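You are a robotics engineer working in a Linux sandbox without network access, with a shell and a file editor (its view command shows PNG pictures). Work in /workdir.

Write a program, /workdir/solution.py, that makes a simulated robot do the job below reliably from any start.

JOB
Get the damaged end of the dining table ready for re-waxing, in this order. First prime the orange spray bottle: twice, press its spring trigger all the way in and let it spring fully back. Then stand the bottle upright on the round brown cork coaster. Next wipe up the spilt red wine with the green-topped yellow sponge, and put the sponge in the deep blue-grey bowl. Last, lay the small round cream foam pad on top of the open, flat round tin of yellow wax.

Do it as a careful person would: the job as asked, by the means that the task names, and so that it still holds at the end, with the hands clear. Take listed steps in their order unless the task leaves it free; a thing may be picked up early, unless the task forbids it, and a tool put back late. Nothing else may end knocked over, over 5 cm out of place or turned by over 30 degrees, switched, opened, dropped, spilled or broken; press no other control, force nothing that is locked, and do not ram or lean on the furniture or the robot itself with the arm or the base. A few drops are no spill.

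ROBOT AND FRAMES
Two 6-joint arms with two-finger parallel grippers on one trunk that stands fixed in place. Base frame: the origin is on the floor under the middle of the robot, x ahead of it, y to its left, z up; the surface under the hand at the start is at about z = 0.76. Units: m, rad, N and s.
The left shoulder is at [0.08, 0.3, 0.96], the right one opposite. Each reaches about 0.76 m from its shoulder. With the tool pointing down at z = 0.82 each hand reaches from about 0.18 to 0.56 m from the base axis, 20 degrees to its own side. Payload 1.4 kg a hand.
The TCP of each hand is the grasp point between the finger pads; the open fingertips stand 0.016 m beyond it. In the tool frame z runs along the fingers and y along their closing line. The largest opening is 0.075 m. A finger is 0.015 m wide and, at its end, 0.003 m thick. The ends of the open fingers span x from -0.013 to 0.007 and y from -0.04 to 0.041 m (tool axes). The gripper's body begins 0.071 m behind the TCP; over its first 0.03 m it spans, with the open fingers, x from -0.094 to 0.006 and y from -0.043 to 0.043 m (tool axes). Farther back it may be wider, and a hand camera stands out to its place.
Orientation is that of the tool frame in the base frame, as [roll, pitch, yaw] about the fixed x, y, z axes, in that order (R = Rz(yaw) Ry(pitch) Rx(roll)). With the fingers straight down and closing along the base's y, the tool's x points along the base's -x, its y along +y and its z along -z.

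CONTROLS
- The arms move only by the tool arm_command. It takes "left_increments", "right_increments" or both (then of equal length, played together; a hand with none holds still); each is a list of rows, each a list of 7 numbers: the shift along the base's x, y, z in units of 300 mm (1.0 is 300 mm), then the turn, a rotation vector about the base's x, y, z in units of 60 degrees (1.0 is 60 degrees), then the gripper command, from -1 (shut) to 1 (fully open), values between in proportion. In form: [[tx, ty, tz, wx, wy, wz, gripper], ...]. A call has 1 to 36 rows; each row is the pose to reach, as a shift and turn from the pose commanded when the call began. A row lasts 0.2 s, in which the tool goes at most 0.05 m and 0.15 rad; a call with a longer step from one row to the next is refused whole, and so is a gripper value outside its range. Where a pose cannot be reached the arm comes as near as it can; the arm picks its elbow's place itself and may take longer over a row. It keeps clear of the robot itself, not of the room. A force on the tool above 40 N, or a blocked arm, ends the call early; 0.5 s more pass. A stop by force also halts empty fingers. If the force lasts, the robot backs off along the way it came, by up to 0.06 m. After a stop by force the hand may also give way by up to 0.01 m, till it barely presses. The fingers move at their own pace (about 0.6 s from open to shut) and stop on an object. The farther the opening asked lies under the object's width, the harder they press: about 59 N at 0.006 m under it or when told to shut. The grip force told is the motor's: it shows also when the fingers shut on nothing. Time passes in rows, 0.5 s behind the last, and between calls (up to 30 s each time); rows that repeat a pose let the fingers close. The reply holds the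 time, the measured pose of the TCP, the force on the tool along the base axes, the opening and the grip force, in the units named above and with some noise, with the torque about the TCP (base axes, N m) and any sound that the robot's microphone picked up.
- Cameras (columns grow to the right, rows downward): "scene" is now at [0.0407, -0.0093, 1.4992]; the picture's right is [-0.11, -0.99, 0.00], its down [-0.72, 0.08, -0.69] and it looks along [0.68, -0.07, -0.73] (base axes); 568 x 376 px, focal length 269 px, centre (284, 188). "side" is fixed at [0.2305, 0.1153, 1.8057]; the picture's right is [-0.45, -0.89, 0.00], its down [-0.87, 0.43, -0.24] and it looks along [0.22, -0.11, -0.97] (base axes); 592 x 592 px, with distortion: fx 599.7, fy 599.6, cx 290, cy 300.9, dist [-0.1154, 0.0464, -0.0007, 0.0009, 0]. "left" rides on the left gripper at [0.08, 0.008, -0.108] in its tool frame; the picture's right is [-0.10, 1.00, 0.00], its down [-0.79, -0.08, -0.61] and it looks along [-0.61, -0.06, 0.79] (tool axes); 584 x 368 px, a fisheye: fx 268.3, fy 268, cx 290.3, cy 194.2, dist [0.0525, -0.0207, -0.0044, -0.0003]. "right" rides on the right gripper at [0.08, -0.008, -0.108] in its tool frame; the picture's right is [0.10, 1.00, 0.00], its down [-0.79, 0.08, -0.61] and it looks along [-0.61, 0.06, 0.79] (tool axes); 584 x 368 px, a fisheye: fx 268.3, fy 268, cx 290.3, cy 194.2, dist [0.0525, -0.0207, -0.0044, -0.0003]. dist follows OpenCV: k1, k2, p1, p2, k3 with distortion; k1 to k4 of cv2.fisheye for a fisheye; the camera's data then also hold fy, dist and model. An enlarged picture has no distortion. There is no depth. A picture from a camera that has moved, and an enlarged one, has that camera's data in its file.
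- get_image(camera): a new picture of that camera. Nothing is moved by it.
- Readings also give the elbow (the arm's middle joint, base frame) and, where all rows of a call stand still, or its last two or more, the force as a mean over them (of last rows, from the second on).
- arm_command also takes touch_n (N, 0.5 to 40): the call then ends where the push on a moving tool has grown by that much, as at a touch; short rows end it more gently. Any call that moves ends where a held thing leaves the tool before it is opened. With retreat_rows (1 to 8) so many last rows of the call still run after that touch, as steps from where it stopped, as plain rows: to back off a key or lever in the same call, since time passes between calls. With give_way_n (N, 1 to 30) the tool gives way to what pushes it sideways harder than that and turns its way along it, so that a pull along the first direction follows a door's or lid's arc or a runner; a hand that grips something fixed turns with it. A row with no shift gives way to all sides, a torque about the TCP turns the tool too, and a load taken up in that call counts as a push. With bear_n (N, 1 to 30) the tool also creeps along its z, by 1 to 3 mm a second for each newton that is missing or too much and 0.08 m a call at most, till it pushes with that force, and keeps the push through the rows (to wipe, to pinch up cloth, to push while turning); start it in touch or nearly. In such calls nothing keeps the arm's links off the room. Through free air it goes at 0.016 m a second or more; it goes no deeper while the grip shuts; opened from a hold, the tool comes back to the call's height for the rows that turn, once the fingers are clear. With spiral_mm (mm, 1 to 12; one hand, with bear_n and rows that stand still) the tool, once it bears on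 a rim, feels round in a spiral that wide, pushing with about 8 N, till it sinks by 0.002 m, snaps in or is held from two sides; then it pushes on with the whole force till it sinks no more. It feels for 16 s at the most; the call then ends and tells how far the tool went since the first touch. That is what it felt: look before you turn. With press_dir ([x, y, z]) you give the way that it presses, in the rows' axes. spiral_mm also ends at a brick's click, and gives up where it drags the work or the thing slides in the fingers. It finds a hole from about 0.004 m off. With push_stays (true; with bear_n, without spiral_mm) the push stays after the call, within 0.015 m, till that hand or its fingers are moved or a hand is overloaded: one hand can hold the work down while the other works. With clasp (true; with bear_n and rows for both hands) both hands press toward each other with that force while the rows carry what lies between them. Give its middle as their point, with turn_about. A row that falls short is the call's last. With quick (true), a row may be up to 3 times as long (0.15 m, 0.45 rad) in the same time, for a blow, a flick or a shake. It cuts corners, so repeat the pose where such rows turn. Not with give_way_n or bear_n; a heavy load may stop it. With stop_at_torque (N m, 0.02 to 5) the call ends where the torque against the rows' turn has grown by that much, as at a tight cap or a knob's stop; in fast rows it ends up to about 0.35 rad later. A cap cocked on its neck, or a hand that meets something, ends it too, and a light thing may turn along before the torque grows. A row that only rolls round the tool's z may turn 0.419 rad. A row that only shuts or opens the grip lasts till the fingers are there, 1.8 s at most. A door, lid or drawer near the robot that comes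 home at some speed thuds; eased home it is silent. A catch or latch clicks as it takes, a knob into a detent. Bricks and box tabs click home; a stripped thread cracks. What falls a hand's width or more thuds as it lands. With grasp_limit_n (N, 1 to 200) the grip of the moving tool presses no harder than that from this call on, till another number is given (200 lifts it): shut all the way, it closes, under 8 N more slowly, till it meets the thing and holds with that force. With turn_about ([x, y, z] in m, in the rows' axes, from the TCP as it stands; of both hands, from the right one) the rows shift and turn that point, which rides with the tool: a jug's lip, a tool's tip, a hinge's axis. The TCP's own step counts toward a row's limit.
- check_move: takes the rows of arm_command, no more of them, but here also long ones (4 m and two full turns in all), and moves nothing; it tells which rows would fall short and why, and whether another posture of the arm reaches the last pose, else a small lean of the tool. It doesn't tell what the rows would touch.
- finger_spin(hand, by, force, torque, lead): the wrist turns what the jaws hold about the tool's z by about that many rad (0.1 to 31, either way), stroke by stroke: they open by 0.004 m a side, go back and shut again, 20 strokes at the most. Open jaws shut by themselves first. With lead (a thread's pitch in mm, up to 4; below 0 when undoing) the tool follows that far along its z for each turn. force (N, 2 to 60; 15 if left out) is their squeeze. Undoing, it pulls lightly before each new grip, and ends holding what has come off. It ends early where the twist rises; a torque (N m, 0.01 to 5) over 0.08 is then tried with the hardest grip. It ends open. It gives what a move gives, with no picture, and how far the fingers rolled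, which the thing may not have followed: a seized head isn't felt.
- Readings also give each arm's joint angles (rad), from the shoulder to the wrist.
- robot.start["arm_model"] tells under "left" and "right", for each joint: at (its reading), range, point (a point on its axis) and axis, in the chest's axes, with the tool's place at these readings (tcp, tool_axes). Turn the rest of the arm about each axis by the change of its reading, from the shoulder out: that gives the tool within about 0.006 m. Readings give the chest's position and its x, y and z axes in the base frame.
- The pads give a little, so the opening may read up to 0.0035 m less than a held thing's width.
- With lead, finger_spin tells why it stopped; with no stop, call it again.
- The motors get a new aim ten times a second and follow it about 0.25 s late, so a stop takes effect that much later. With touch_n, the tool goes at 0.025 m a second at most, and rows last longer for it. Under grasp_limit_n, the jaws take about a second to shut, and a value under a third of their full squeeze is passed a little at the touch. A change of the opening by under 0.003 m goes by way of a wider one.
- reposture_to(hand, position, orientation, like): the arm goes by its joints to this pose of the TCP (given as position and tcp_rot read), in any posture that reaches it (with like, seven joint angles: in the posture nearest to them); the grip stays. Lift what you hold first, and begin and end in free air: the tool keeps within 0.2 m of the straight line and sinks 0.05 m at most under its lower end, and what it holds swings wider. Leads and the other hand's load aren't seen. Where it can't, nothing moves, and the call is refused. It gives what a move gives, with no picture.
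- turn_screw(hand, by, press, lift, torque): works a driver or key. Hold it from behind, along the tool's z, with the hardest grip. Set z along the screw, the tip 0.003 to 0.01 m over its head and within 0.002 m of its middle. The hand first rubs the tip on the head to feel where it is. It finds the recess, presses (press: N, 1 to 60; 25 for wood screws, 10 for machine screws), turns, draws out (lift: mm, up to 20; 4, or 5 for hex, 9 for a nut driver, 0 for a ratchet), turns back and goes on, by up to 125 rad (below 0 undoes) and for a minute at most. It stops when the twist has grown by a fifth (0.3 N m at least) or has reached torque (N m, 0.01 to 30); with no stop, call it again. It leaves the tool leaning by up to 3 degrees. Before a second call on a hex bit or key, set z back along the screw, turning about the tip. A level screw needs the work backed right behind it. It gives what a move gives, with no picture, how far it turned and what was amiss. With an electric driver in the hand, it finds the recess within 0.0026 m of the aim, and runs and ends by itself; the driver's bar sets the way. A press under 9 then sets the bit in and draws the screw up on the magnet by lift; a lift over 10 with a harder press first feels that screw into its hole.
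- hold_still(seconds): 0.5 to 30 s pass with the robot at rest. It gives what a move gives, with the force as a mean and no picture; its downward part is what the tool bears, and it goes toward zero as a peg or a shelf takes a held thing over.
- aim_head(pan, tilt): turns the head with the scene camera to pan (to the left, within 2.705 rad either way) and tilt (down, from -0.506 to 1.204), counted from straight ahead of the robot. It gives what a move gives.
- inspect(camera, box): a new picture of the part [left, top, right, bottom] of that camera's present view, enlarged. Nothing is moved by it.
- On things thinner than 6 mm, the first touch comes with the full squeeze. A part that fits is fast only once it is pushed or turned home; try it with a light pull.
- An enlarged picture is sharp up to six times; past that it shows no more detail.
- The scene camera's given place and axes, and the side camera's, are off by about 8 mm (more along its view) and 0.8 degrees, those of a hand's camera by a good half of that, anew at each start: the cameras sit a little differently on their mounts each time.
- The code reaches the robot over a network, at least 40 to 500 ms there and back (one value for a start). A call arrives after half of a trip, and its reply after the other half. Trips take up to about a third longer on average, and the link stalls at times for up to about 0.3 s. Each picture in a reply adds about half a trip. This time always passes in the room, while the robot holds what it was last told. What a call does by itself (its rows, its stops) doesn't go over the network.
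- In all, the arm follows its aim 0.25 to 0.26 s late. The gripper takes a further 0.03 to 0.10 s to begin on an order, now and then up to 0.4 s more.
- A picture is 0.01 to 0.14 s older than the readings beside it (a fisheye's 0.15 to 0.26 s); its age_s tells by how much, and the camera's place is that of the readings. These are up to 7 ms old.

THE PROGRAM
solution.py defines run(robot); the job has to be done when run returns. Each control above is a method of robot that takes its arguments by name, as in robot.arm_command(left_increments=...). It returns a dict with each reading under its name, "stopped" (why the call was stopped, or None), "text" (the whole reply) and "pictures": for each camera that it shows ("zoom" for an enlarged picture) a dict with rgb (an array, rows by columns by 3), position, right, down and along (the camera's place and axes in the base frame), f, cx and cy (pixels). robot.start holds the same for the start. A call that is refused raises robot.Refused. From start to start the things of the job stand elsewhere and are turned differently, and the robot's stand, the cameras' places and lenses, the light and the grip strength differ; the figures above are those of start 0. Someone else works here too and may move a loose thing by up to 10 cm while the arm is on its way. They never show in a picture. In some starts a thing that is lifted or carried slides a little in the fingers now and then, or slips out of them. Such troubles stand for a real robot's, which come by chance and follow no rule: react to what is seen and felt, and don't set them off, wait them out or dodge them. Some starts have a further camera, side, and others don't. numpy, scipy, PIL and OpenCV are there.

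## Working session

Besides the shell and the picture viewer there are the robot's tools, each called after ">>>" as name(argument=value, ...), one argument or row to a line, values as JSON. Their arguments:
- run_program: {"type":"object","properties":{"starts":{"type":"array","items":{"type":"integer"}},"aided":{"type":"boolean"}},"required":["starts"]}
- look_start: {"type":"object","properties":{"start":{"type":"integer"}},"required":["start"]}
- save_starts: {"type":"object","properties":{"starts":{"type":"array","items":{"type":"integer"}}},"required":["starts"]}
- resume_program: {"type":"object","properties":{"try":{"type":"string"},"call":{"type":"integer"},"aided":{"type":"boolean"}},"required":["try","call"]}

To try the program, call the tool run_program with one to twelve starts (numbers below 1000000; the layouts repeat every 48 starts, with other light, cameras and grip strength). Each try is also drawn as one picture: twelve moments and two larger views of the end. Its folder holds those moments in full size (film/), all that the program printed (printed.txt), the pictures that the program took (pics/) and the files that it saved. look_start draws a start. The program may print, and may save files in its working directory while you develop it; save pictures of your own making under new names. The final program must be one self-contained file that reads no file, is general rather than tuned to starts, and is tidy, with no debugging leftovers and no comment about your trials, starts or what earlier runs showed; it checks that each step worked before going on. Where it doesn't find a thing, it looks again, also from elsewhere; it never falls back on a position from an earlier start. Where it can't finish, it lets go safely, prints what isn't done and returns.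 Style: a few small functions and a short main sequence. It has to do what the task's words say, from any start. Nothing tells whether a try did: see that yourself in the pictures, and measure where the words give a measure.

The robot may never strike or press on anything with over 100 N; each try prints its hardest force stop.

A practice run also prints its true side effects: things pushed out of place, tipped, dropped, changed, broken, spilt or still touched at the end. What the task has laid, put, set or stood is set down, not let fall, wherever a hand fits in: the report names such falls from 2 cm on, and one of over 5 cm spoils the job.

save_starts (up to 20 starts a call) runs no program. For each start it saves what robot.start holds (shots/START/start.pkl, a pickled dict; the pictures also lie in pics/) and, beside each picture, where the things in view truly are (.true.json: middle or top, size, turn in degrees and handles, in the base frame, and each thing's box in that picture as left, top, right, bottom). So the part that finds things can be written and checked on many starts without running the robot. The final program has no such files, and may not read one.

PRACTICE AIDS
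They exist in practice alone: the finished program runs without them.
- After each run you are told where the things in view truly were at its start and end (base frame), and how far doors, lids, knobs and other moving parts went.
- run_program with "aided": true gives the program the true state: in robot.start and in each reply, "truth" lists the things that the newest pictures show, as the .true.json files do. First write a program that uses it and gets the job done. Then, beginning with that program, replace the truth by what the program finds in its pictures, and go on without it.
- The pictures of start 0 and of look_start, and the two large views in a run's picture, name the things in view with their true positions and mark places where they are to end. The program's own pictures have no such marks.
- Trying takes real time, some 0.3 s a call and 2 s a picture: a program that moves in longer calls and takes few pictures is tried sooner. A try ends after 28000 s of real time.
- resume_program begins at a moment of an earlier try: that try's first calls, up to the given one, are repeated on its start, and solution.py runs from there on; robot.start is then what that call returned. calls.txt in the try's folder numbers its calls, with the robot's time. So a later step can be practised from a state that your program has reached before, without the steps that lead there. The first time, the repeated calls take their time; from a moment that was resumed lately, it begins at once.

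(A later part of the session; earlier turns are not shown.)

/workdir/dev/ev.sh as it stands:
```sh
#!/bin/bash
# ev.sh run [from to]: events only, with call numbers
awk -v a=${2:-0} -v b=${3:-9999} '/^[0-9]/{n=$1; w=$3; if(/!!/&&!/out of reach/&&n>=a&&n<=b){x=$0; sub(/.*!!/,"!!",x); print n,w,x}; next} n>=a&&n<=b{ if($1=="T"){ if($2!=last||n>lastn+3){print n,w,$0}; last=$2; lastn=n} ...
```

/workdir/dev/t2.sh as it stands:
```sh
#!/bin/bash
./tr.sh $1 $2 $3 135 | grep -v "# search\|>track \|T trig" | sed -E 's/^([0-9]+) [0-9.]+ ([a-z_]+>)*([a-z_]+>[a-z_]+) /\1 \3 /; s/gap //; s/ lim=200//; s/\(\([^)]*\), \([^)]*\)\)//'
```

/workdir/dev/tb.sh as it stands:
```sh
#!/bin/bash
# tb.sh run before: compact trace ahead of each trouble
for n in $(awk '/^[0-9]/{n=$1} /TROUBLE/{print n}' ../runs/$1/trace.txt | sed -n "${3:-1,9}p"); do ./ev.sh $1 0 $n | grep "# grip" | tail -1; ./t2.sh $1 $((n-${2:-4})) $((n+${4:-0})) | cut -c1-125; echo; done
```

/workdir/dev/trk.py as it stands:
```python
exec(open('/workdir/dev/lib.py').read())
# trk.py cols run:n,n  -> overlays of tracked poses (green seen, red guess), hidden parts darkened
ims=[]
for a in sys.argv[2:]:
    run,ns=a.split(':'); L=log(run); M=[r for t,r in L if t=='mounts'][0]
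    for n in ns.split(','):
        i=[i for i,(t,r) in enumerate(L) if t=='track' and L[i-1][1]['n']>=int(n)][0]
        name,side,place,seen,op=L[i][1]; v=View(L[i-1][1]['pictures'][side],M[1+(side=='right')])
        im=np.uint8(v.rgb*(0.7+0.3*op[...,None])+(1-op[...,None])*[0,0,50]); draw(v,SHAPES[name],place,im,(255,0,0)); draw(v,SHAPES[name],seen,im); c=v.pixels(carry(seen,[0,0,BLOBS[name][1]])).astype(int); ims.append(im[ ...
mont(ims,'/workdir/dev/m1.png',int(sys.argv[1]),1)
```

```bash
cd /workdir/dev; ./ev.sh 021_177 0 125 | grep "track\|moved" | cut -c1-80; ./tb.sh 021_178 3 1,2 0; python3 trk.py 3 021_177:40,105 021_182:49; grep -h "# moved" ../runs/021_start*/trace.txt | tr -d '[]' | awk '{d=sqrt($4*$4+$5*$5); if(d>0.005) print}'
```

```text
45 # moved bottle [.001 . -.001]
48 # track bottle [.001 -.004 -.001] [-. -. .] .213 .585
60 # moved bottle [.002 . -.001]
63 # track bottle [-. -.004 -.001] [. . .] .222 .584
75 # moved bottle [.002 . -.001]
78 # track bottle [.001 -.004 -.001] [-. . .] .234 .585
90 # track bottle [-.001 .009 -.002] [10. 1. 7.] .204 .589
102 # track bottle [.004 .009 .004] [1. -1. 1.] .222 .611
105 # track bottle [.005 -.008 .001] [1. -1. 1.] .2 .534
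82 # grip bottle left 42 [[-.344 .511 1.558 .453 -1.137 -.904]]
105 pick_up>line L n10 d[6.6 1.2 63.8] p[.551 .266 .998] F[.3 .9 -8.4] .0240/59.8 
 T bot [.555, .276, .893] -126.0 3
106 settle>line L n3 d[.1 1.4 15.7] p[.553 .265 1.011] F[-.3 .6 -8.1] .0240/59.6 
 T bot [.558, .275, .906] -126.0 2
 # bring .782 [[-.313 .952 .924 .044 -.048 -.018]] [-.002 -.001 .009]
 # travel 49 3.973 -.005 .065
107 bring>travel L n34 d[179. -182.4 15.9] p[.719 .092 .996] F[-.5 .3 -.1] .0238/59.6 !! stopped in row 34 (left h
 T bot [.718, .097, .88] 166.0 7
 # TROUBLE stopped in row 34 (left hand): the arm was blocked; the commanded pose is now the measured one
 # bring 2.726 [[-.268 .517 1.693 -.278 -.252 -.094]] [-.002 -.001 .009]
 # travel 0 2.081 -.002 .065

124 # grip bottle left 42 [[-.276 .463 1.775 -.304 -.275 -.103]]
150 settle>line L n1 d[-1.1 1. 3.2] p[.729 .091 1.003] F[11.9 -3.9 -2.5] .0238/59.4 
 T bot [.731, .096, .879] 165.0 1
151 settle>line L n1 d[.9 . 3.5] p[.725 .092 1.006] F[-9.3 3.2 -7.6] .0238/60.1 
 T bot [.726, .097, .883] 165.0 2
152 settle>line L n1 d[3.2 -.9 .9] p[.728 .091 1.012] F[-13.2 3.8 -8.6] .0238/60.1 
 T bot [.729, .097, .889] 165.0 1
153 settle>line L n1 d[1. -.2 -2.7] p[.727 .091 1.] F[4.5 -1.5 1.8] .0238/59.6 !! stopped in row 1 (left hand): the 
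 T bot [.724, .098, .879] 165.0 3
 # TROUBLE stopped in row 1 (left hand): the arm was blocked; the commanded pose is now the measured one
 # bring 2.836 [[-.106 .494 1.724 -.268 .391 .151]] [.004 -.001 .022]
 # travel 0 2.72 -.002 .065

   # moved bottle  0.005  0.001 -0.001
```

View /workdir/dev/m1.png

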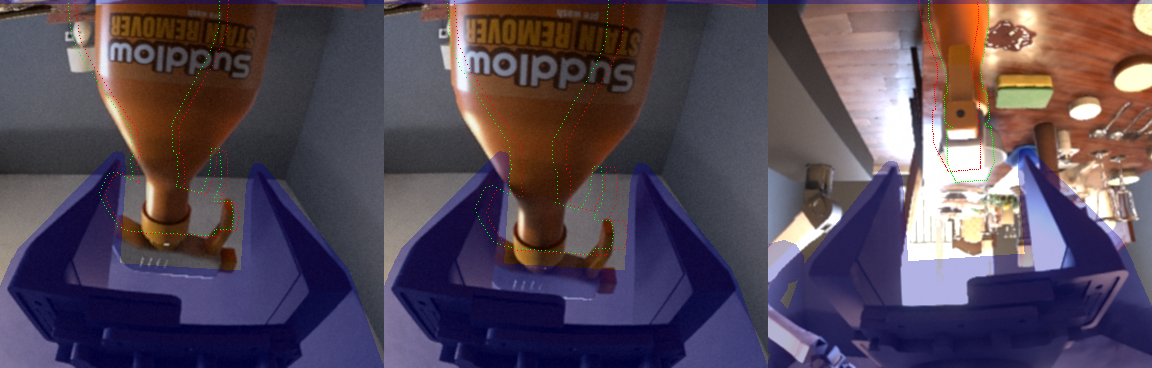

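```bash
cd /workdir/dev && wc -l src/* && cat build.sh && cat src/a_geom.py src/b0_shapes.py src/b_arm.py
```

```text
   57 src/a_geom.py
   60 src/b0_shapes.py
  156 src/b_arm.py
   70 src/c_view.py
   61 src/d_calib.py
   76 src/e_fit.py
   65 src/f_spot.py
  210 src/g_scene.py
  149 src/h_plan.py
  128 src/i_handle.py
  148 src/j_steps.py
 1180 total
#!/bin/bash
# build.sh [extra file]: development build with the call trace
cd /workdir/dev; cat src/*.py $1 spy.py > ../solution.py; python3 -m py_compile ../solution.py
"""Ready the table's end for waxing: prime and park the spray bottle, wipe up the wine, lay the pad on the wax."""
import contextlib
import copy
import itertools

import cv2
import numpy as np
from scipy import ndimage
from scipy.optimize import least_squares
from scipy.spatial import cKDTree
from scipy.spatial.transform import Rotation

TABLE = 0.76
OPEN = 0.075


class Trouble(Exception):
    """A step did not work out; it may be tried again."""


# ---------------------------------------------------------------- poses (4 x 4 matrices, or stacks of them)

def pose(place=(0, 0, 0), axes=np.eye(3)):
    T = np.zeros(np.broadcast_shapes(np.shape(place)[:-1], np.shape(axes)[:-2]) + (4, 4))
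    T[..., :3, :3], T[..., :3, 3], T[..., 3, 3] = axes, place, 1
    return T


def shift(x=0.0, y=0.0, z=0.0):
    return pose(np.stack(np.broadcast_arrays(x, y, z), -1))


def turn(axis, angle):
    return pose(axes=Rotation.from_rotvec(np.multiply.outer(angle, np.eye(3)["xyz".index(axis)])).as_matrix())


def nudge(six):
    return pose(six[:3], cv2.Rodrigues(np.array(six[3:], float))[0])


def carry(T, points):
    return np.asarray(points) @ T[:3, :3].T + T[:3, 3]


def between(A, B):
    """Shift and rotation vector, in base axes, that lead from pose A to pose B."""
    spin = Rotation.from_matrix(B[..., :3, :3] @ np.swapaxes(A[..., :3, :3], -1, -2))
    return B[..., :3, 3] - A[..., :3, 3], spin.as_rotvec()


def length(vectors):
    return np.linalg.norm(vectors, axis=-1)


inverse = np.linalg.inv


# ---------------------------------------------------------------- the things: coloured convex parts, origin at the foot

def rings(*levels):
    """Points on level rings (z, radius) or ovals (z, half length, half width)."""
    a = np.arange(36) * np.pi / 18
    return np.vstack([np.c_[radii[0] * np.cos(a), radii[-1] * np.sin(a), 0 * a + z] for z, *radii in levels]) / 1000


def slab(half_width, *profile):
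    return np.array([(x, y, z) for x, z in profile for y in (-half_width, half_width)]) / 1000


FINGER_FACE = [("any", [(0, 16), (1.3, 16), (2, 14.5), (6.2, -12), (0.5, -14)]),
               ("any", [(0.5, -10), (6.2, -12), (22, -50), (2.5, -50)]), ("", [(0, -48), (26, -48), (26, -61), (0, -61)])]


def fingers(gap):
    """The faces that the fingers turn to the hand's camera."""
    return [(colour, np.array([(6.5, side * (500 * gap + y), z) for y, z in face]) / 1000)
            for colour, face in FINGER_FACE for side in (1, -1)]


def hand_bodies(gap):
    """Convex bodies that cover the fingers and their rail."""
    finger = np.array([(x, 500 * gap + y, z) for z, far, thick in ((17, -6, 3), (-54, -66, 24), (-66, -80, 24))
                       for x in (7, far) for y in (-0.5, thick)]) / 1000
    return finger, finger * (1, -1, 1), slab(max(45, 500 * gap + 24), (7, -59), (7, -100), (-94, -59), (-94, -100))


CORNERS = np.array([(x, y, 0) for x in (-1, 1) for y in (-1, 1)])
PIVOT = shift(0.035, 0, 0.203)
TRIGGER = [("orange", slab(6, (31, 201), (39, 201), (46, 178), (38.5, 176))),
           ("orange", slab(6, (38.5, 179), (46, 179), (44.5, 158), (39, 158)))]
SHAPES = {
    "bottle": [("orange", rings((0, 38, 23), (4, 41, 26), (78, 41, 26), (92, 36.5, 24), (136, 14, 14))),
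               ("orange", rings((130, 13.3), (165, 13.3))), ("orange", rings((162, 16), (180, 16))),
               ("orange", slab(8, (42, 207), (57, 207), (57, 222), (42, 222))),
               ("white", slab(12, (43, 205), (43, 225), (-24, 220), (-32, 215), (-38, 196), (-17, 191), (12, 194))),
               ("white", slab(12, (-38, 197), (-40, 183), (-33, 180), (-15, 193)))] + TRIGGER,
    "sponge": [("green", np.vstack([rings((24, 7), (30, 7), (32, 5)) + c * (0.04, 0.025, 0) for c in CORNERS]))],
    "tin": [("wax", rings((21, 43)))],
    "coaster": [("cork", rings((6, 49.5)))],
    "pad": [("cream", rings((21, 32.5), (24, 28.5))), ("flank", rings((0, 28.5), (3, 32.4), (21.5, 32.2)))],
    "bowl": [("grey", rings((0, 36), (12, 50), (25, 62), (40, 71), (60, 75.5), (85, 80)))],
}
LOAD_BALLS = {"bottle": np.array([(x, 0, z, 27) for x in (-15, 15) for z in (20, 65)] + [(0, 0, 120, 25), (30, 0, 200, 27), (-15, 0, 200, 27)]) / 1000,
              "sponge": np.array([(x, y, 16, 17) for x in (-31, 0, 31) for y in (-16, 16)]) / 1000,
              "pad": np.c_[rings((12, 21))[::6], [0.013] * 6]}
HELD_WIDTH = {"bottle": (0.018, 0.033), "sponge": (0.02, 0.068), "pad": (0.02, 0.068)}
WEIGHTS = {"bottle": 4.2, "sponge": 0.2, "pad": 0.1}
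HOMES = {"bottle": ("coaster", 0.006), "sponge": ("bowl", 0.021), "pad": ("tin", 0.021)}
BLOBS = {"bottle": ("orange", 0.08, 0.042), "sponge": ("green", 0.03, 0.036), "tin": ("wax", 0.021, 0.043),
         "coaster": ("cork", 0.006, 0.05), "pad": ("cream", 0.022, 0.03), "bowl": ("grey", 0.07, 0.078),
         "spill": ("not wood", 0, 0.028)}
COLOURS = {"orange": ((10, 185, 45), (26, 255, 255), (6, 120, 25), (26, 255, 255)),
           "green": ((30, 35, 25), (90, 255, 255), (25, 20, 12), (90, 255, 255)),
           "wax": ((16, 45, 140), (36, 215, 255), (15, 45, 50), (36, 245, 255)),
           "cork": ((10, 45, 110), (32, 185, 255)), "white": ((0, 0, 90), (180, 105, 255)), "grey": ((0, 0, 45), (180, 90, 245)),
           "cream": ((0, 0, 110), (180, 150, 255)), "flank": ((0, 0, 0), (180, 150, 255)),
           "not wood": ((14, 0, 0), (160, 255, 255)), "any": ((0, 0, 0), (180, 255, 255))}
# ---------------------------------------------------------------- the arm

UPPER_ARM, FOREARM, WRIST, ELBOW_KINK = 0.264, 0.2523, 0.0739, 0.24
TOOL = np.array([0.044, 0, 0.1665])
JOINT_LOW = np.array([-2.3, -1.45, 0.58, -1.51, -1.42, -2.0])
JOINT_HIGH = np.array([2.3, 2.0, 2.9, 1.51, 1.42, 2.0])
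STIFFNESS = np.array([80, 80, 80, 10, 10, 10])
REST = np.array([0, -0.8, 1.95, -0.2, 0, 0])
FINGER_BALLS = np.array([(0, -1, 11, 5), (1, 0, -2, 5), (-13, 0, -2, 5), (0, 4, -20, 6), (-15, 4, -20, 6), (-30, 4, -20, 6),
                         (-3, 9, -38, 9), (-22, 9, -38, 9), (-43, 7, -38, 9), (-5, 12, -55, 12), (-25, 12, -57, 12),
                         (-45, 12, -59, 12), (-68, 10, -62, 12)]) / 1000
HAND_BALLS = np.array([(x, y, -82, 17) for x in (-8, -44, -80) for y in (-28, 0, 28)] + [
    (-44, 0, -115, 36), (-44, 0, -160, 40), (15, 0, -124, 12), (40, 0, -124, 12), (65, 0, -124, 12)]) / 1000
LINK_BALLS = [np.array([(x, 0, z, radius) for x, z, radius in link]) / 1000 for link in (
    [(-35, 0, 40)], [(0, 135, 40), (0, 200, 40), (0, 264, 45)],
    [(-22, 50, 55), (-17, 100, 50), (-12, 140, 45), (-8, 180, 41), (-4, 215, 38), (0, 252, 40)])]


def frames(base, q):
    """Frames of upper arm, forearm, wrist and tool for rows of joint angles."""
    q = np.atleast_2d(q)
    upper = pose(base) @ turn("z", q[:, 0]) @ shift(x=0.02) @ turn("y", q[:, 1])
    fore = upper @ shift(z=UPPER_ARM) @ turn("y", q[:, 2] - ELBOW_KINK)
    wrist = fore @ shift(z=FOREARM) @ turn("y", q[:, 3] + ELBOW_KINK) @ shift(z=WRIST)
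    return upper, fore, wrist, wrist @ turn("x", q[:, 4]) @ turn("z", q[:, 5]) @ pose(TOOL)


def joints(base, tools):
    tools = np.reshape(tools, (-1, 4, 4))
    x, y, z = (tools[:, :3, 3] - tools[:, :3, :3] @ TOOL - base).T
    yaw = np.arctan2(y, x)
    R = turn("z", -yaw) @ tools
    pitch = np.arctan2(R[:, 0, 2], R[:, 2, 2]) % (2 * np.pi)
    out, up = np.hypot(x, y) - 0.02 - WRIST * np.sin(pitch), z - WRIST * np.cos(pitch)
    bend = np.arccos(np.clip((out ** 2 + up ** 2 - UPPER_ARM ** 2 - FOREARM ** 2) / (2 * UPPER_ARM * FOREARM), -1, 1))
    lean = np.arctan2(out, up) - np.arctan2(FOREARM * np.sin(bend), UPPER_ARM + FOREARM * np.cos(bend))
    return np.stack([yaw, lean, bend + ELBOW_KINK, pitch - lean - bend - ELBOW_KINK,
                     -np.arcsin(np.clip(R[:, 1, 2], -1, 1)), np.arctan2(R[:, 1, 0], R[:, 1, 1])], 1)


def joint_room(q):
    return np.minimum(q - JOINT_LOW, JOINT_HIGH - q).min(-1)


def within_limits(q):
    """The nearest posture that the joints allow."""
    short = np.maximum(JOINT_LOW[2] - q[..., 2:3], 0)
    return np.clip(q + short * np.array([0, -0.49, 1, -0.51, 0, 0]), JOINT_LOW + 1e-4, JOINT_HIGH - 1e-4)


def place_balls(poses, balls):
    centres = np.einsum("nij,kj->nki", poses[:, :3, :3], balls[:, :3]) + poses[:, None, :3, 3]
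    return np.concatenate([centres, np.broadcast_to(balls[:, 3:], centres.shape[:2] + (1,))], -1)


def eased(count):
    """Fractions of a way that start and end gently."""
    t = np.arange(1, count + 1)[:, None] / count
    return t * t * (3 - 2 * t)


def straight(corners, step):
    """Poses along straight lines from corner to corner, without the first."""
    legs = []
    for start, goal in zip(corners, corners[1:]):
        move, spin = between(start, goal)
        steps = max(length(move) / step, length(spin) / min(0.14, 6 * step))
        part = eased(1 if steps < 1 else int(1.5 * steps) + 1)
        legs.append(pose(start[:3, 3] + part * move, Rotation.from_rotvec(part * spin).as_matrix() @ start[:3, :3]))
    return np.concatenate(legs)


class Arm:
    def __init__(self, robot, side):
        self.robot, self.side = robot, side
        self.base = np.array([0.06, 0.3 if side == "left" else -0.3, 0.96])
        self.note(robot.start)
        self.aim, self.opening, self.heard = self.tool, self.gap, ""
        self.mount, self.bias = np.eye(4), np.eye(4)
        self.held = self.grip = self.weight = None

    def note(self, reply):
        read = lambda key: reply[f"{self.side}_{key}"]
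        self.tool = pose(read("position"), Rotation.from_euler("xyz", read("tcp_rot")).as_matrix())
        self.q = joints(self.base, self.tool)[0]
        self.gap = read("finger_gap")

    def balls(self, q):
        """Balls (x, y, z, radius) that cover the arm, fingertips first, for each row of joint angles."""
        upper, fore, wrist, tool = frames(self.base, q)
        finger = FINGER_BALLS + [0, self.gap / 2, 0, 0]
        camera = [0.091, 0.03 * self.base[1], -0.122, 0.016]
        hand = np.vstack([np.hstack([finger, finger * [1, -1, 1, 1]]).reshape(-1, 4), HAND_BALLS, camera])
        parts = zip((tool, wrist, upper, fore), (hand, *LINK_BALLS))
        return np.concatenate([place_balls(*part) for part in parts], 1)

    def load(self, q):
        """Balls that cover the held thing, for each row of joint angles."""
        return place_balls(frames(self.base, q)[3] @ inverse(self.grip), LOAD_BALLS[self.held])

    def posture(self, poses):
        """The joint angles that come nearest to each of the tool poses."""
        return within_limits(joints(self.base, poses))

    def nearest(self, poses):
        return frames(self.base, self.posture(poses))[3]

    def holds(self):
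        return self.held is not None and HELD_WIDTH[self.held][0] < self.gap < HELD_WIDTH[self.held][1]

    def play(self, poses, **options):
        """Go through the poses, or as near to them as the joints allow. A load that only slides is no reason to stop."""
        poses = straight([self.aim, *self.nearest(poses)], 0.045)
        while len(poses):
            move, spin = between(self.aim, poses[:36])
            rows = np.c_[move / 0.3, spin / (np.pi / 3), np.full(len(move), np.clip(2 * self.opening / OPEN - 1, -1, 1))]
            reply = self.robot.arm_command(**{f"{self.side}_increments": rows.tolist()}, **options)
            self.note(reply)
            stop = reply["stopped"]
            done = length(between(self.tool, poses[:36])[0]).argmin() if stop else len(rows) - 1
            self.aim, poses, self.heard = self.tool if stop else poses[done], poses[done + 1:], self.heard + reply["text"]
            if self.held and not self.holds():
                raise Trouble(f"the {self.held} is not held well")
            if stop and "left the tool" not in stop:
                raise Trouble(stop)

    def line(self, goal, step=0.02, **options):
        self.play(straight([self.aim, goal], step), **options)

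    def bearing(self, poses):
        """The aims at which the soft joints hold the tool, with its load, in these poses."""
        q = self.posture(poses)
        height = lambda q: (frames(self.base, q)[3] @ inverse(self.grip) @ [0, 0, 0.07, 1])[:, 2]
        levers = np.stack([height(q + change) - height(q) for change in 0.01 * np.eye(6)], 1) / 0.01
        return frames(self.base, q + self.weight * levers / STIFFNESS)[3]

    def settle(self, goal, within=0.0015, step=0.015):
        """The soft joints stop short, so the aim is corrected until the readings meet the goal."""
        for gain in (1, 0.8, 0.8, 0.7, 0.6, 0.6):
            move, spin = between(self.tool, goal)
            if length(move) < within and length(spin) < 0.03:
                break
            spin = spin if gain == 1 else spin * (length(spin) > 0.03)
            self.line(pose(self.aim[:3, 3] + gain * move, Rotation.from_rotvec(spin).as_matrix() @ self.aim[:3, :3]), step)

    def jaws(self, opening, force=200):
        """Open or shut the fingers and wait until they stand still."""
        self.opening = opening
        for _ in range(6):
            before = self.gap
            with contextlib.suppress(Trouble):
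                self.play([self.aim] * 2, grasp_limit_n=force)
            if min(abs(self.gap - before), abs(self.gap - opening) / 3) < 0.0006:
                break
```

```bash
cd /workdir/dev && cat src/c_view.py src/d_calib.py src/e_fit.py
```

```text
# ---------------------------------------------------------------- pictures

BALL = Rotation.create_group("I").apply([0, 0, 1])


class View:
    """A picture and its camera; mount is the measured correction of the camera's given pose."""

    def __init__(self, picture, mount=np.eye(4)):
        self.rgb = picture["rgb"]
        self.given = pose(picture["position"], np.stack([picture[k] for k in ("right", "down", "along")], 1))
        self.pose = self.given @ mount
        self.focal = np.array([picture["f"], picture.get("fy", picture["f"])])
        self.centre = np.array([picture["cx"], picture["cy"]]) - 0.5
        self.fisheye = np.r_[picture["dist"][::-1], 1] if picture.get("model") == "fisheye" else None
        self.smooth = cv2.GaussianBlur(self.rgb, (0, 0), 0.8)
        self.lab = cv2.cvtColor(np.float32(self.smooth / 255), cv2.COLOR_RGB2Lab)
        self.open = np.pad(np.ones(np.subtract(self.rgb.shape[:2], 8), np.float32), 4)

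    def pixels(self, points):
        local = (np.asarray(points) - self.pose[:3, 3]) @ self.pose[:3, :3]
        if self.fisheye is None:
            return self.centre + self.focal * local[..., :2] / np.maximum(local[..., 2:], 0.01)
        off = length(local[..., :2])[..., None] + 1e-9
        angle = np.minimum(np.arctan2(off, local[..., 2:]), 1.5)
        return self.centre + self.focal * local[..., :2] / off * angle * np.polyval(self.fisheye, angle ** 2)

    def rays(self, pixels):
        """Directions, in the camera's axes, of pixels of an undistorted picture."""
        flat = (np.asarray(pixels) - self.centre) / self.focal
        return np.concatenate([flat, np.ones_like(flat[..., :1])], -1)

    def colours(self, points):
        return sample(self.rgb, self.pixels(points))

    def mask(self, colour):
        """In what share of the colour's ranges (hue, saturation, value) each pixel lies."""
        hsv, limits = cv2.cvtColor(self.smooth, cv2.COLOR_RGB2HSV), np.reshape(COLOURS[colour], (-1, 2, 3))
        return np.float32(np.mean([cv2.inRange(hsv, *pair) for pair in limits], 0) / 255)

    def hide(self, points, margin=2):
        """Mark what lies behind a convex body as unseen."""
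        hull = cv2.convexHull(np.int32(np.clip(self.pixels(points), -2e4, 2e4)))
        cv2.fillConvexPoly(self.open, hull, 0)
        cv2.polylines(self.open, [hull], True, 0, 2 * margin)

    def hide_balls(self, balls):
        for ball in balls[carry(inverse(self.pose), balls[:, :3])[:, 2] > balls[:, 3]]:
            self.hide(ball[:3] + ball[3] * BALL)


def skin(balls):
    return (balls[:, None, :3] + balls[:, None, 3:] * BALL).reshape(-1, 3)


def sample(image, pixels):
    return cv2.remap(image, pixels.astype(np.float32), None, cv2.INTER_LINEAR)


def on_level(camera, rays, z=TABLE):
    rays = rays @ camera[:3, :3].T
    return camera[:3, 3] + rays * (z - camera[2, 3]) / rays[..., 2:]


def level_grid(middle, half, step, z=TABLE):
    """Points of a level square, laid out as a picture from above with the robot at its lower edge."""
    steps = np.arange(half, -half, -step)
    return np.stack(np.broadcast_arrays(middle[0] + steps[:, None], middle[1] + steps, z), -1)


# ---------------------------------------------------------------- what views from several head poses tell

def calibrate_head(views, middle):
    """The correction of the head camera's pose under which all views agree on the grain of the table."""
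    grid = level_grid(middle, 0.5, 0.002)
    sift = cv2.SIFT_create(contrastThreshold=0.004, edgeThreshold=12)
    marks, pairs = [], []
    for view in views:
        grey = cv2.cvtColor(view.colours(grid), cv2.COLOR_RGB2GRAY)
        keys, looks = sift.detectAndCompute(np.uint8(16 * np.sqrt(grey)), cv2.erode(np.uint8(grey > 0), np.ones((21, 21))))
        marks.append((view, grid[0, 0] - 0.002 * np.array([(k.pt[1], k.pt[0], 0) for k in keys]), looks))
    for (a, spots_a, looks_a), (b, spots_b, looks_b) in itertools.combinations(marks, 2):
        i, j = np.array([(m.queryIdx, m.trainIdx) for m in cv2.BFMatcher(crossCheck=True).match(looks_a, looks_b)]).T
        near = length(spots_a[i] - spots_b[j]) < 0.07
        pairs.append((a.given, a.rays(a.pixels(spots_a[i[near]])), b.given, b.rays(b.pixels(spots_b[j[near]]))))

    def misfit(six):
        out = [six / [8, 8, 12, 14, 14, 14]]
        for A, rays_a, B, rays_b in pairs:
            gap = on_level(A @ nudge(six), rays_a) - on_level(B @ nudge(six), rays_b)
            x, y = (A[:2, 3] - B[:2, 3]) / length(A[:2, 3] - B[:2, 3])
            out.append((gap[:, :2] @ [[x, -y], [y, x]]).ravel())
        return np.concatenate(out)

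    six = np.zeros(6)
    for scale in (0.01, 0.002, 0.0006):
        six = least_squares(misfit, six, loss="cauchy", f_scale=scale).x
    return nudge(six)


def agreement(views, points):
    """How well the views agree on the fine pattern at each point of a level grid."""
    blur = lambda image, width: cv2.GaussianBlur(image, (0, 0), width)
    patterns, seen = [], []
    for view in views:
        pixels = view.pixels(points)
        image = np.sqrt(np.float32(sample(view.rgb, pixels)))
        seen.append(blur(sample(view.open, pixels), 2.5) > 0.97)
        patterns.append((blur(image, 0.6) - blur(image, 2.5)) * seen[-1][..., None])
    own = sum(pattern ** 2 for pattern in patterns).sum(-1)
    shared = (sum(patterns) ** 2).sum(-1) - own
    count = np.float32(sum(seen))
    return blur(shared, 2) / (blur(own * (count - 1), 2) + 0.05) * (count > 2)


def measure_relief(views, middle):
    """The table's outline, and points on what stands above it: each line of sight ends at the height where the views agree best."""
    ground = level_grid(middle, 0.66, 0.003)
    eye = np.mean([view.pose[:3, 3] for view in views], 0)
    raised = lambda height: ground + (eye - ground) * height / (eye[2] - TABLE)
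    heights = np.r_[-0.76, -0.5, -0.3, -0.2, -0.1, -0.05, np.arange(-0.02, 0.305, 0.01), 0.33, 0.37, 0.42]
    scores = np.array([agreement(views, raised(height)) for height in heights])
    level, _ = ndimage.label(ndimage.binary_opening(abs(heights[ndimage.uniform_filter(scores, (1, 9, 9)).argmax(0)]) < 0.015, iterations=3))
    table = ground[(level > 0) & (np.bincount(level.ravel())[level] > 1000)]
    above = (heights > 0.015) & (heights < 0.305)
    best = scores[above].max(0)
    sure = ndimage.binary_opening((best > 0.6) & (1 - best < 0.6 * (1 - scores[~above].max(0))))
    tops = raised(heights[scores.argmax(0)][..., None])[sure]
    return cv2.convexHull(np.float32(table[:, :2])), tops[cKDTree(tops).query(tops, [25])[0][:, 0] < 0.015]


# ---------------------------------------------------------------- fitting a shape's outline to a picture

def outline(view, parts, place, count=260):
    """Points on the shape's silhouette (in its own frame), their outward normals in the picture, and their colours."""
    eye = carry(inverse(place), view.pose[:3, 3])
    sight = np.vstack([points for _, points in parts]).mean(0) - eye
    axes = Rotation.align_vectors([sight], [[0, 0, 1]])[0].as_matrix()
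    flatten = lambda points: np.float32(1000 * (points - eye) @ axes[:, :2] / ((points - eye) @ axes[:, 2:]))
    loops = [points[cv2.convexHull(flatten(points), returnPoints=False)[:, 0]] for _, points in parts]
    hulls = [flatten(loop) for loop in loops]
    spacing = cv2.arcLength(cv2.convexHull(np.vstack(hulls)), True) / count
    screens = [hull for (colour, _), hull in zip(parts, hulls) if colour != "flank"]
    found = []
    for (colour, _), loop, hull in zip(parts, loops, hulls):
        loop = np.vstack([loop, loop[:1]])
        way = np.r_[0, np.cumsum(length(np.diff(flatten(loop), axis=0)))]
        marks = np.arange(spacing / 2, way[-1] - spacing / 4, spacing)
        here, ahead = (np.stack([np.interp(m, way, c) for c in loop.T], 1) for m in (marks, marks + spacing / 4))
        found += [(p, a, colour) for p, a, spot in zip(here, ahead, flatten(here).tolist())
                  if colour and all(cv2.pointPolygonTest(other, spot, False) < 0 for other in screens if other is not hull)]
    points, ahead, colours = map(np.array, zip(*found))
    along = view.pixels(carry(place, ahead)) - view.pixels(carry(place, points))
    return points, along[:, ::-1] * (1, -1) / (length(along)[:, None] + 1e-9), colours


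def edginess(view, spots, normals, colours, width):
    """How much each spot (outline point by trial) looks like the border of something of that colour."""
    normals = normals[:, None]
    step = length(sample(view.lab, spots - width * normals) - sample(view.lab, spots + width * normals))
    inside, outside = np.zeros((2,) + step.shape)
    for colour in set(colours):
        own, mask = colours == colour, view.mask(colour)
        inside[own], outside[own] = (sample(mask, (spots + side * (width + 1.5) * normals)[own]) for side in (-1, 1))
    return np.sqrt(step) * (0.25 + inside) * (1.6 - 0.7 * outside) / 2 * sample(view.open, spots)


def slide(view, parts, place, reach):
    """Score and pose for the best shift of the shape across the line of sight, within reach."""
    points, normals, colours = outline(view, parts, place, 130)
    points = carry(place, points)
    across = Rotation.align_vectors([points.mean(0) - view.pose[:3, 3]], [[0, 0, 1]])[0].as_matrix()[:, :2]
    shifts = np.array(list(itertools.product(np.linspace(-reach, reach, 41), repeat=2))) @ across.T
    trials = view.pixels(points[:, None] + shifts)
    width = max(1.5, length(trials[:, 1] - trials[:, 0]).mean(), np.ptp(trials[:, 0], axis=0).max() / 90)
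    score = np.minimum(edginess(view, trials, normals, colours, width), 5).sum(0)
    score *= (1 - 0.15 * (length(shifts) / reach) ** 2) / (sample(view.open, trials).sum(0) + 0.15 * len(points))
    return score.max(), pose(shifts[score.argmax()]) @ place


def refine(view, parts, slid, guess, spread):
    """Draw the outline onto the edges near it, keeping the pose near the guess by spread (xyz, angles)."""
    points = outline(view, parts, slid)[0]
    middle, spots = pose(carry(guess, points).mean(0)), view.pixels(carry(slid, points))
    placed = lambda x: middle @ nudge(x * spread) @ inverse(middle) @ guess
    seen_at = lambda x: view.pixels(carry(placed(x), points))
    x = least_squares(lambda x: np.r_[(seen_at(x) - spots).ravel() / 20, x], np.zeros(6)).x
    grain = max(1, np.ptp(spots, axis=0).min() / 110)
    for span in np.array([8, 6, 4, 3, 3]) * grain:
        points, normals, colours = outline(view, parts, placed(x))
        offsets = np.linspace(-span, span, 31)
        trials = seen_at(x)[:, None] + offsets[:, None] * normals[:, None]
        edges = edginess(view, trials, normals, colours, 1.0) * (1 - 0.25 * (offsets / span) ** 2)
        spots = trials[np.arange(len(points)), edges.argmax(1)]
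        seen = sample(view.open, trials).min(1) > 0.5
        weights = np.clip(edges.max(1) / 3, 0, 1) * seen
        gaps = lambda x: ((seen_at(x) - spots) * normals).sum(1) / grain
        weights = weights / np.hypot(1, 3 * gaps(x) * grain / span)
        x = least_squares(lambda x: np.r_[gaps(x) * weights / 3, x], x).x
    matched = seen & (abs(gaps(x)) < 1.5) & (edges.max(1) > 1.3)
    return placed(x), matched.sum() / (seen.sum() + 5), seen.mean()


def fit(view, parts, guesses, spread, reach):
    """The shape's pose near one of the guesses, the share of its seen outline that matches, and the share that is seen."""
    trials = sorted(((*slide(view, parts, guess, reach), guess) for guess in guesses), key=lambda trial: -trial[0])
    return max((refine(view, parts, slid, guess, spread) for _, slid, guess in trials[:3]), key=lambda result: result[1])
```

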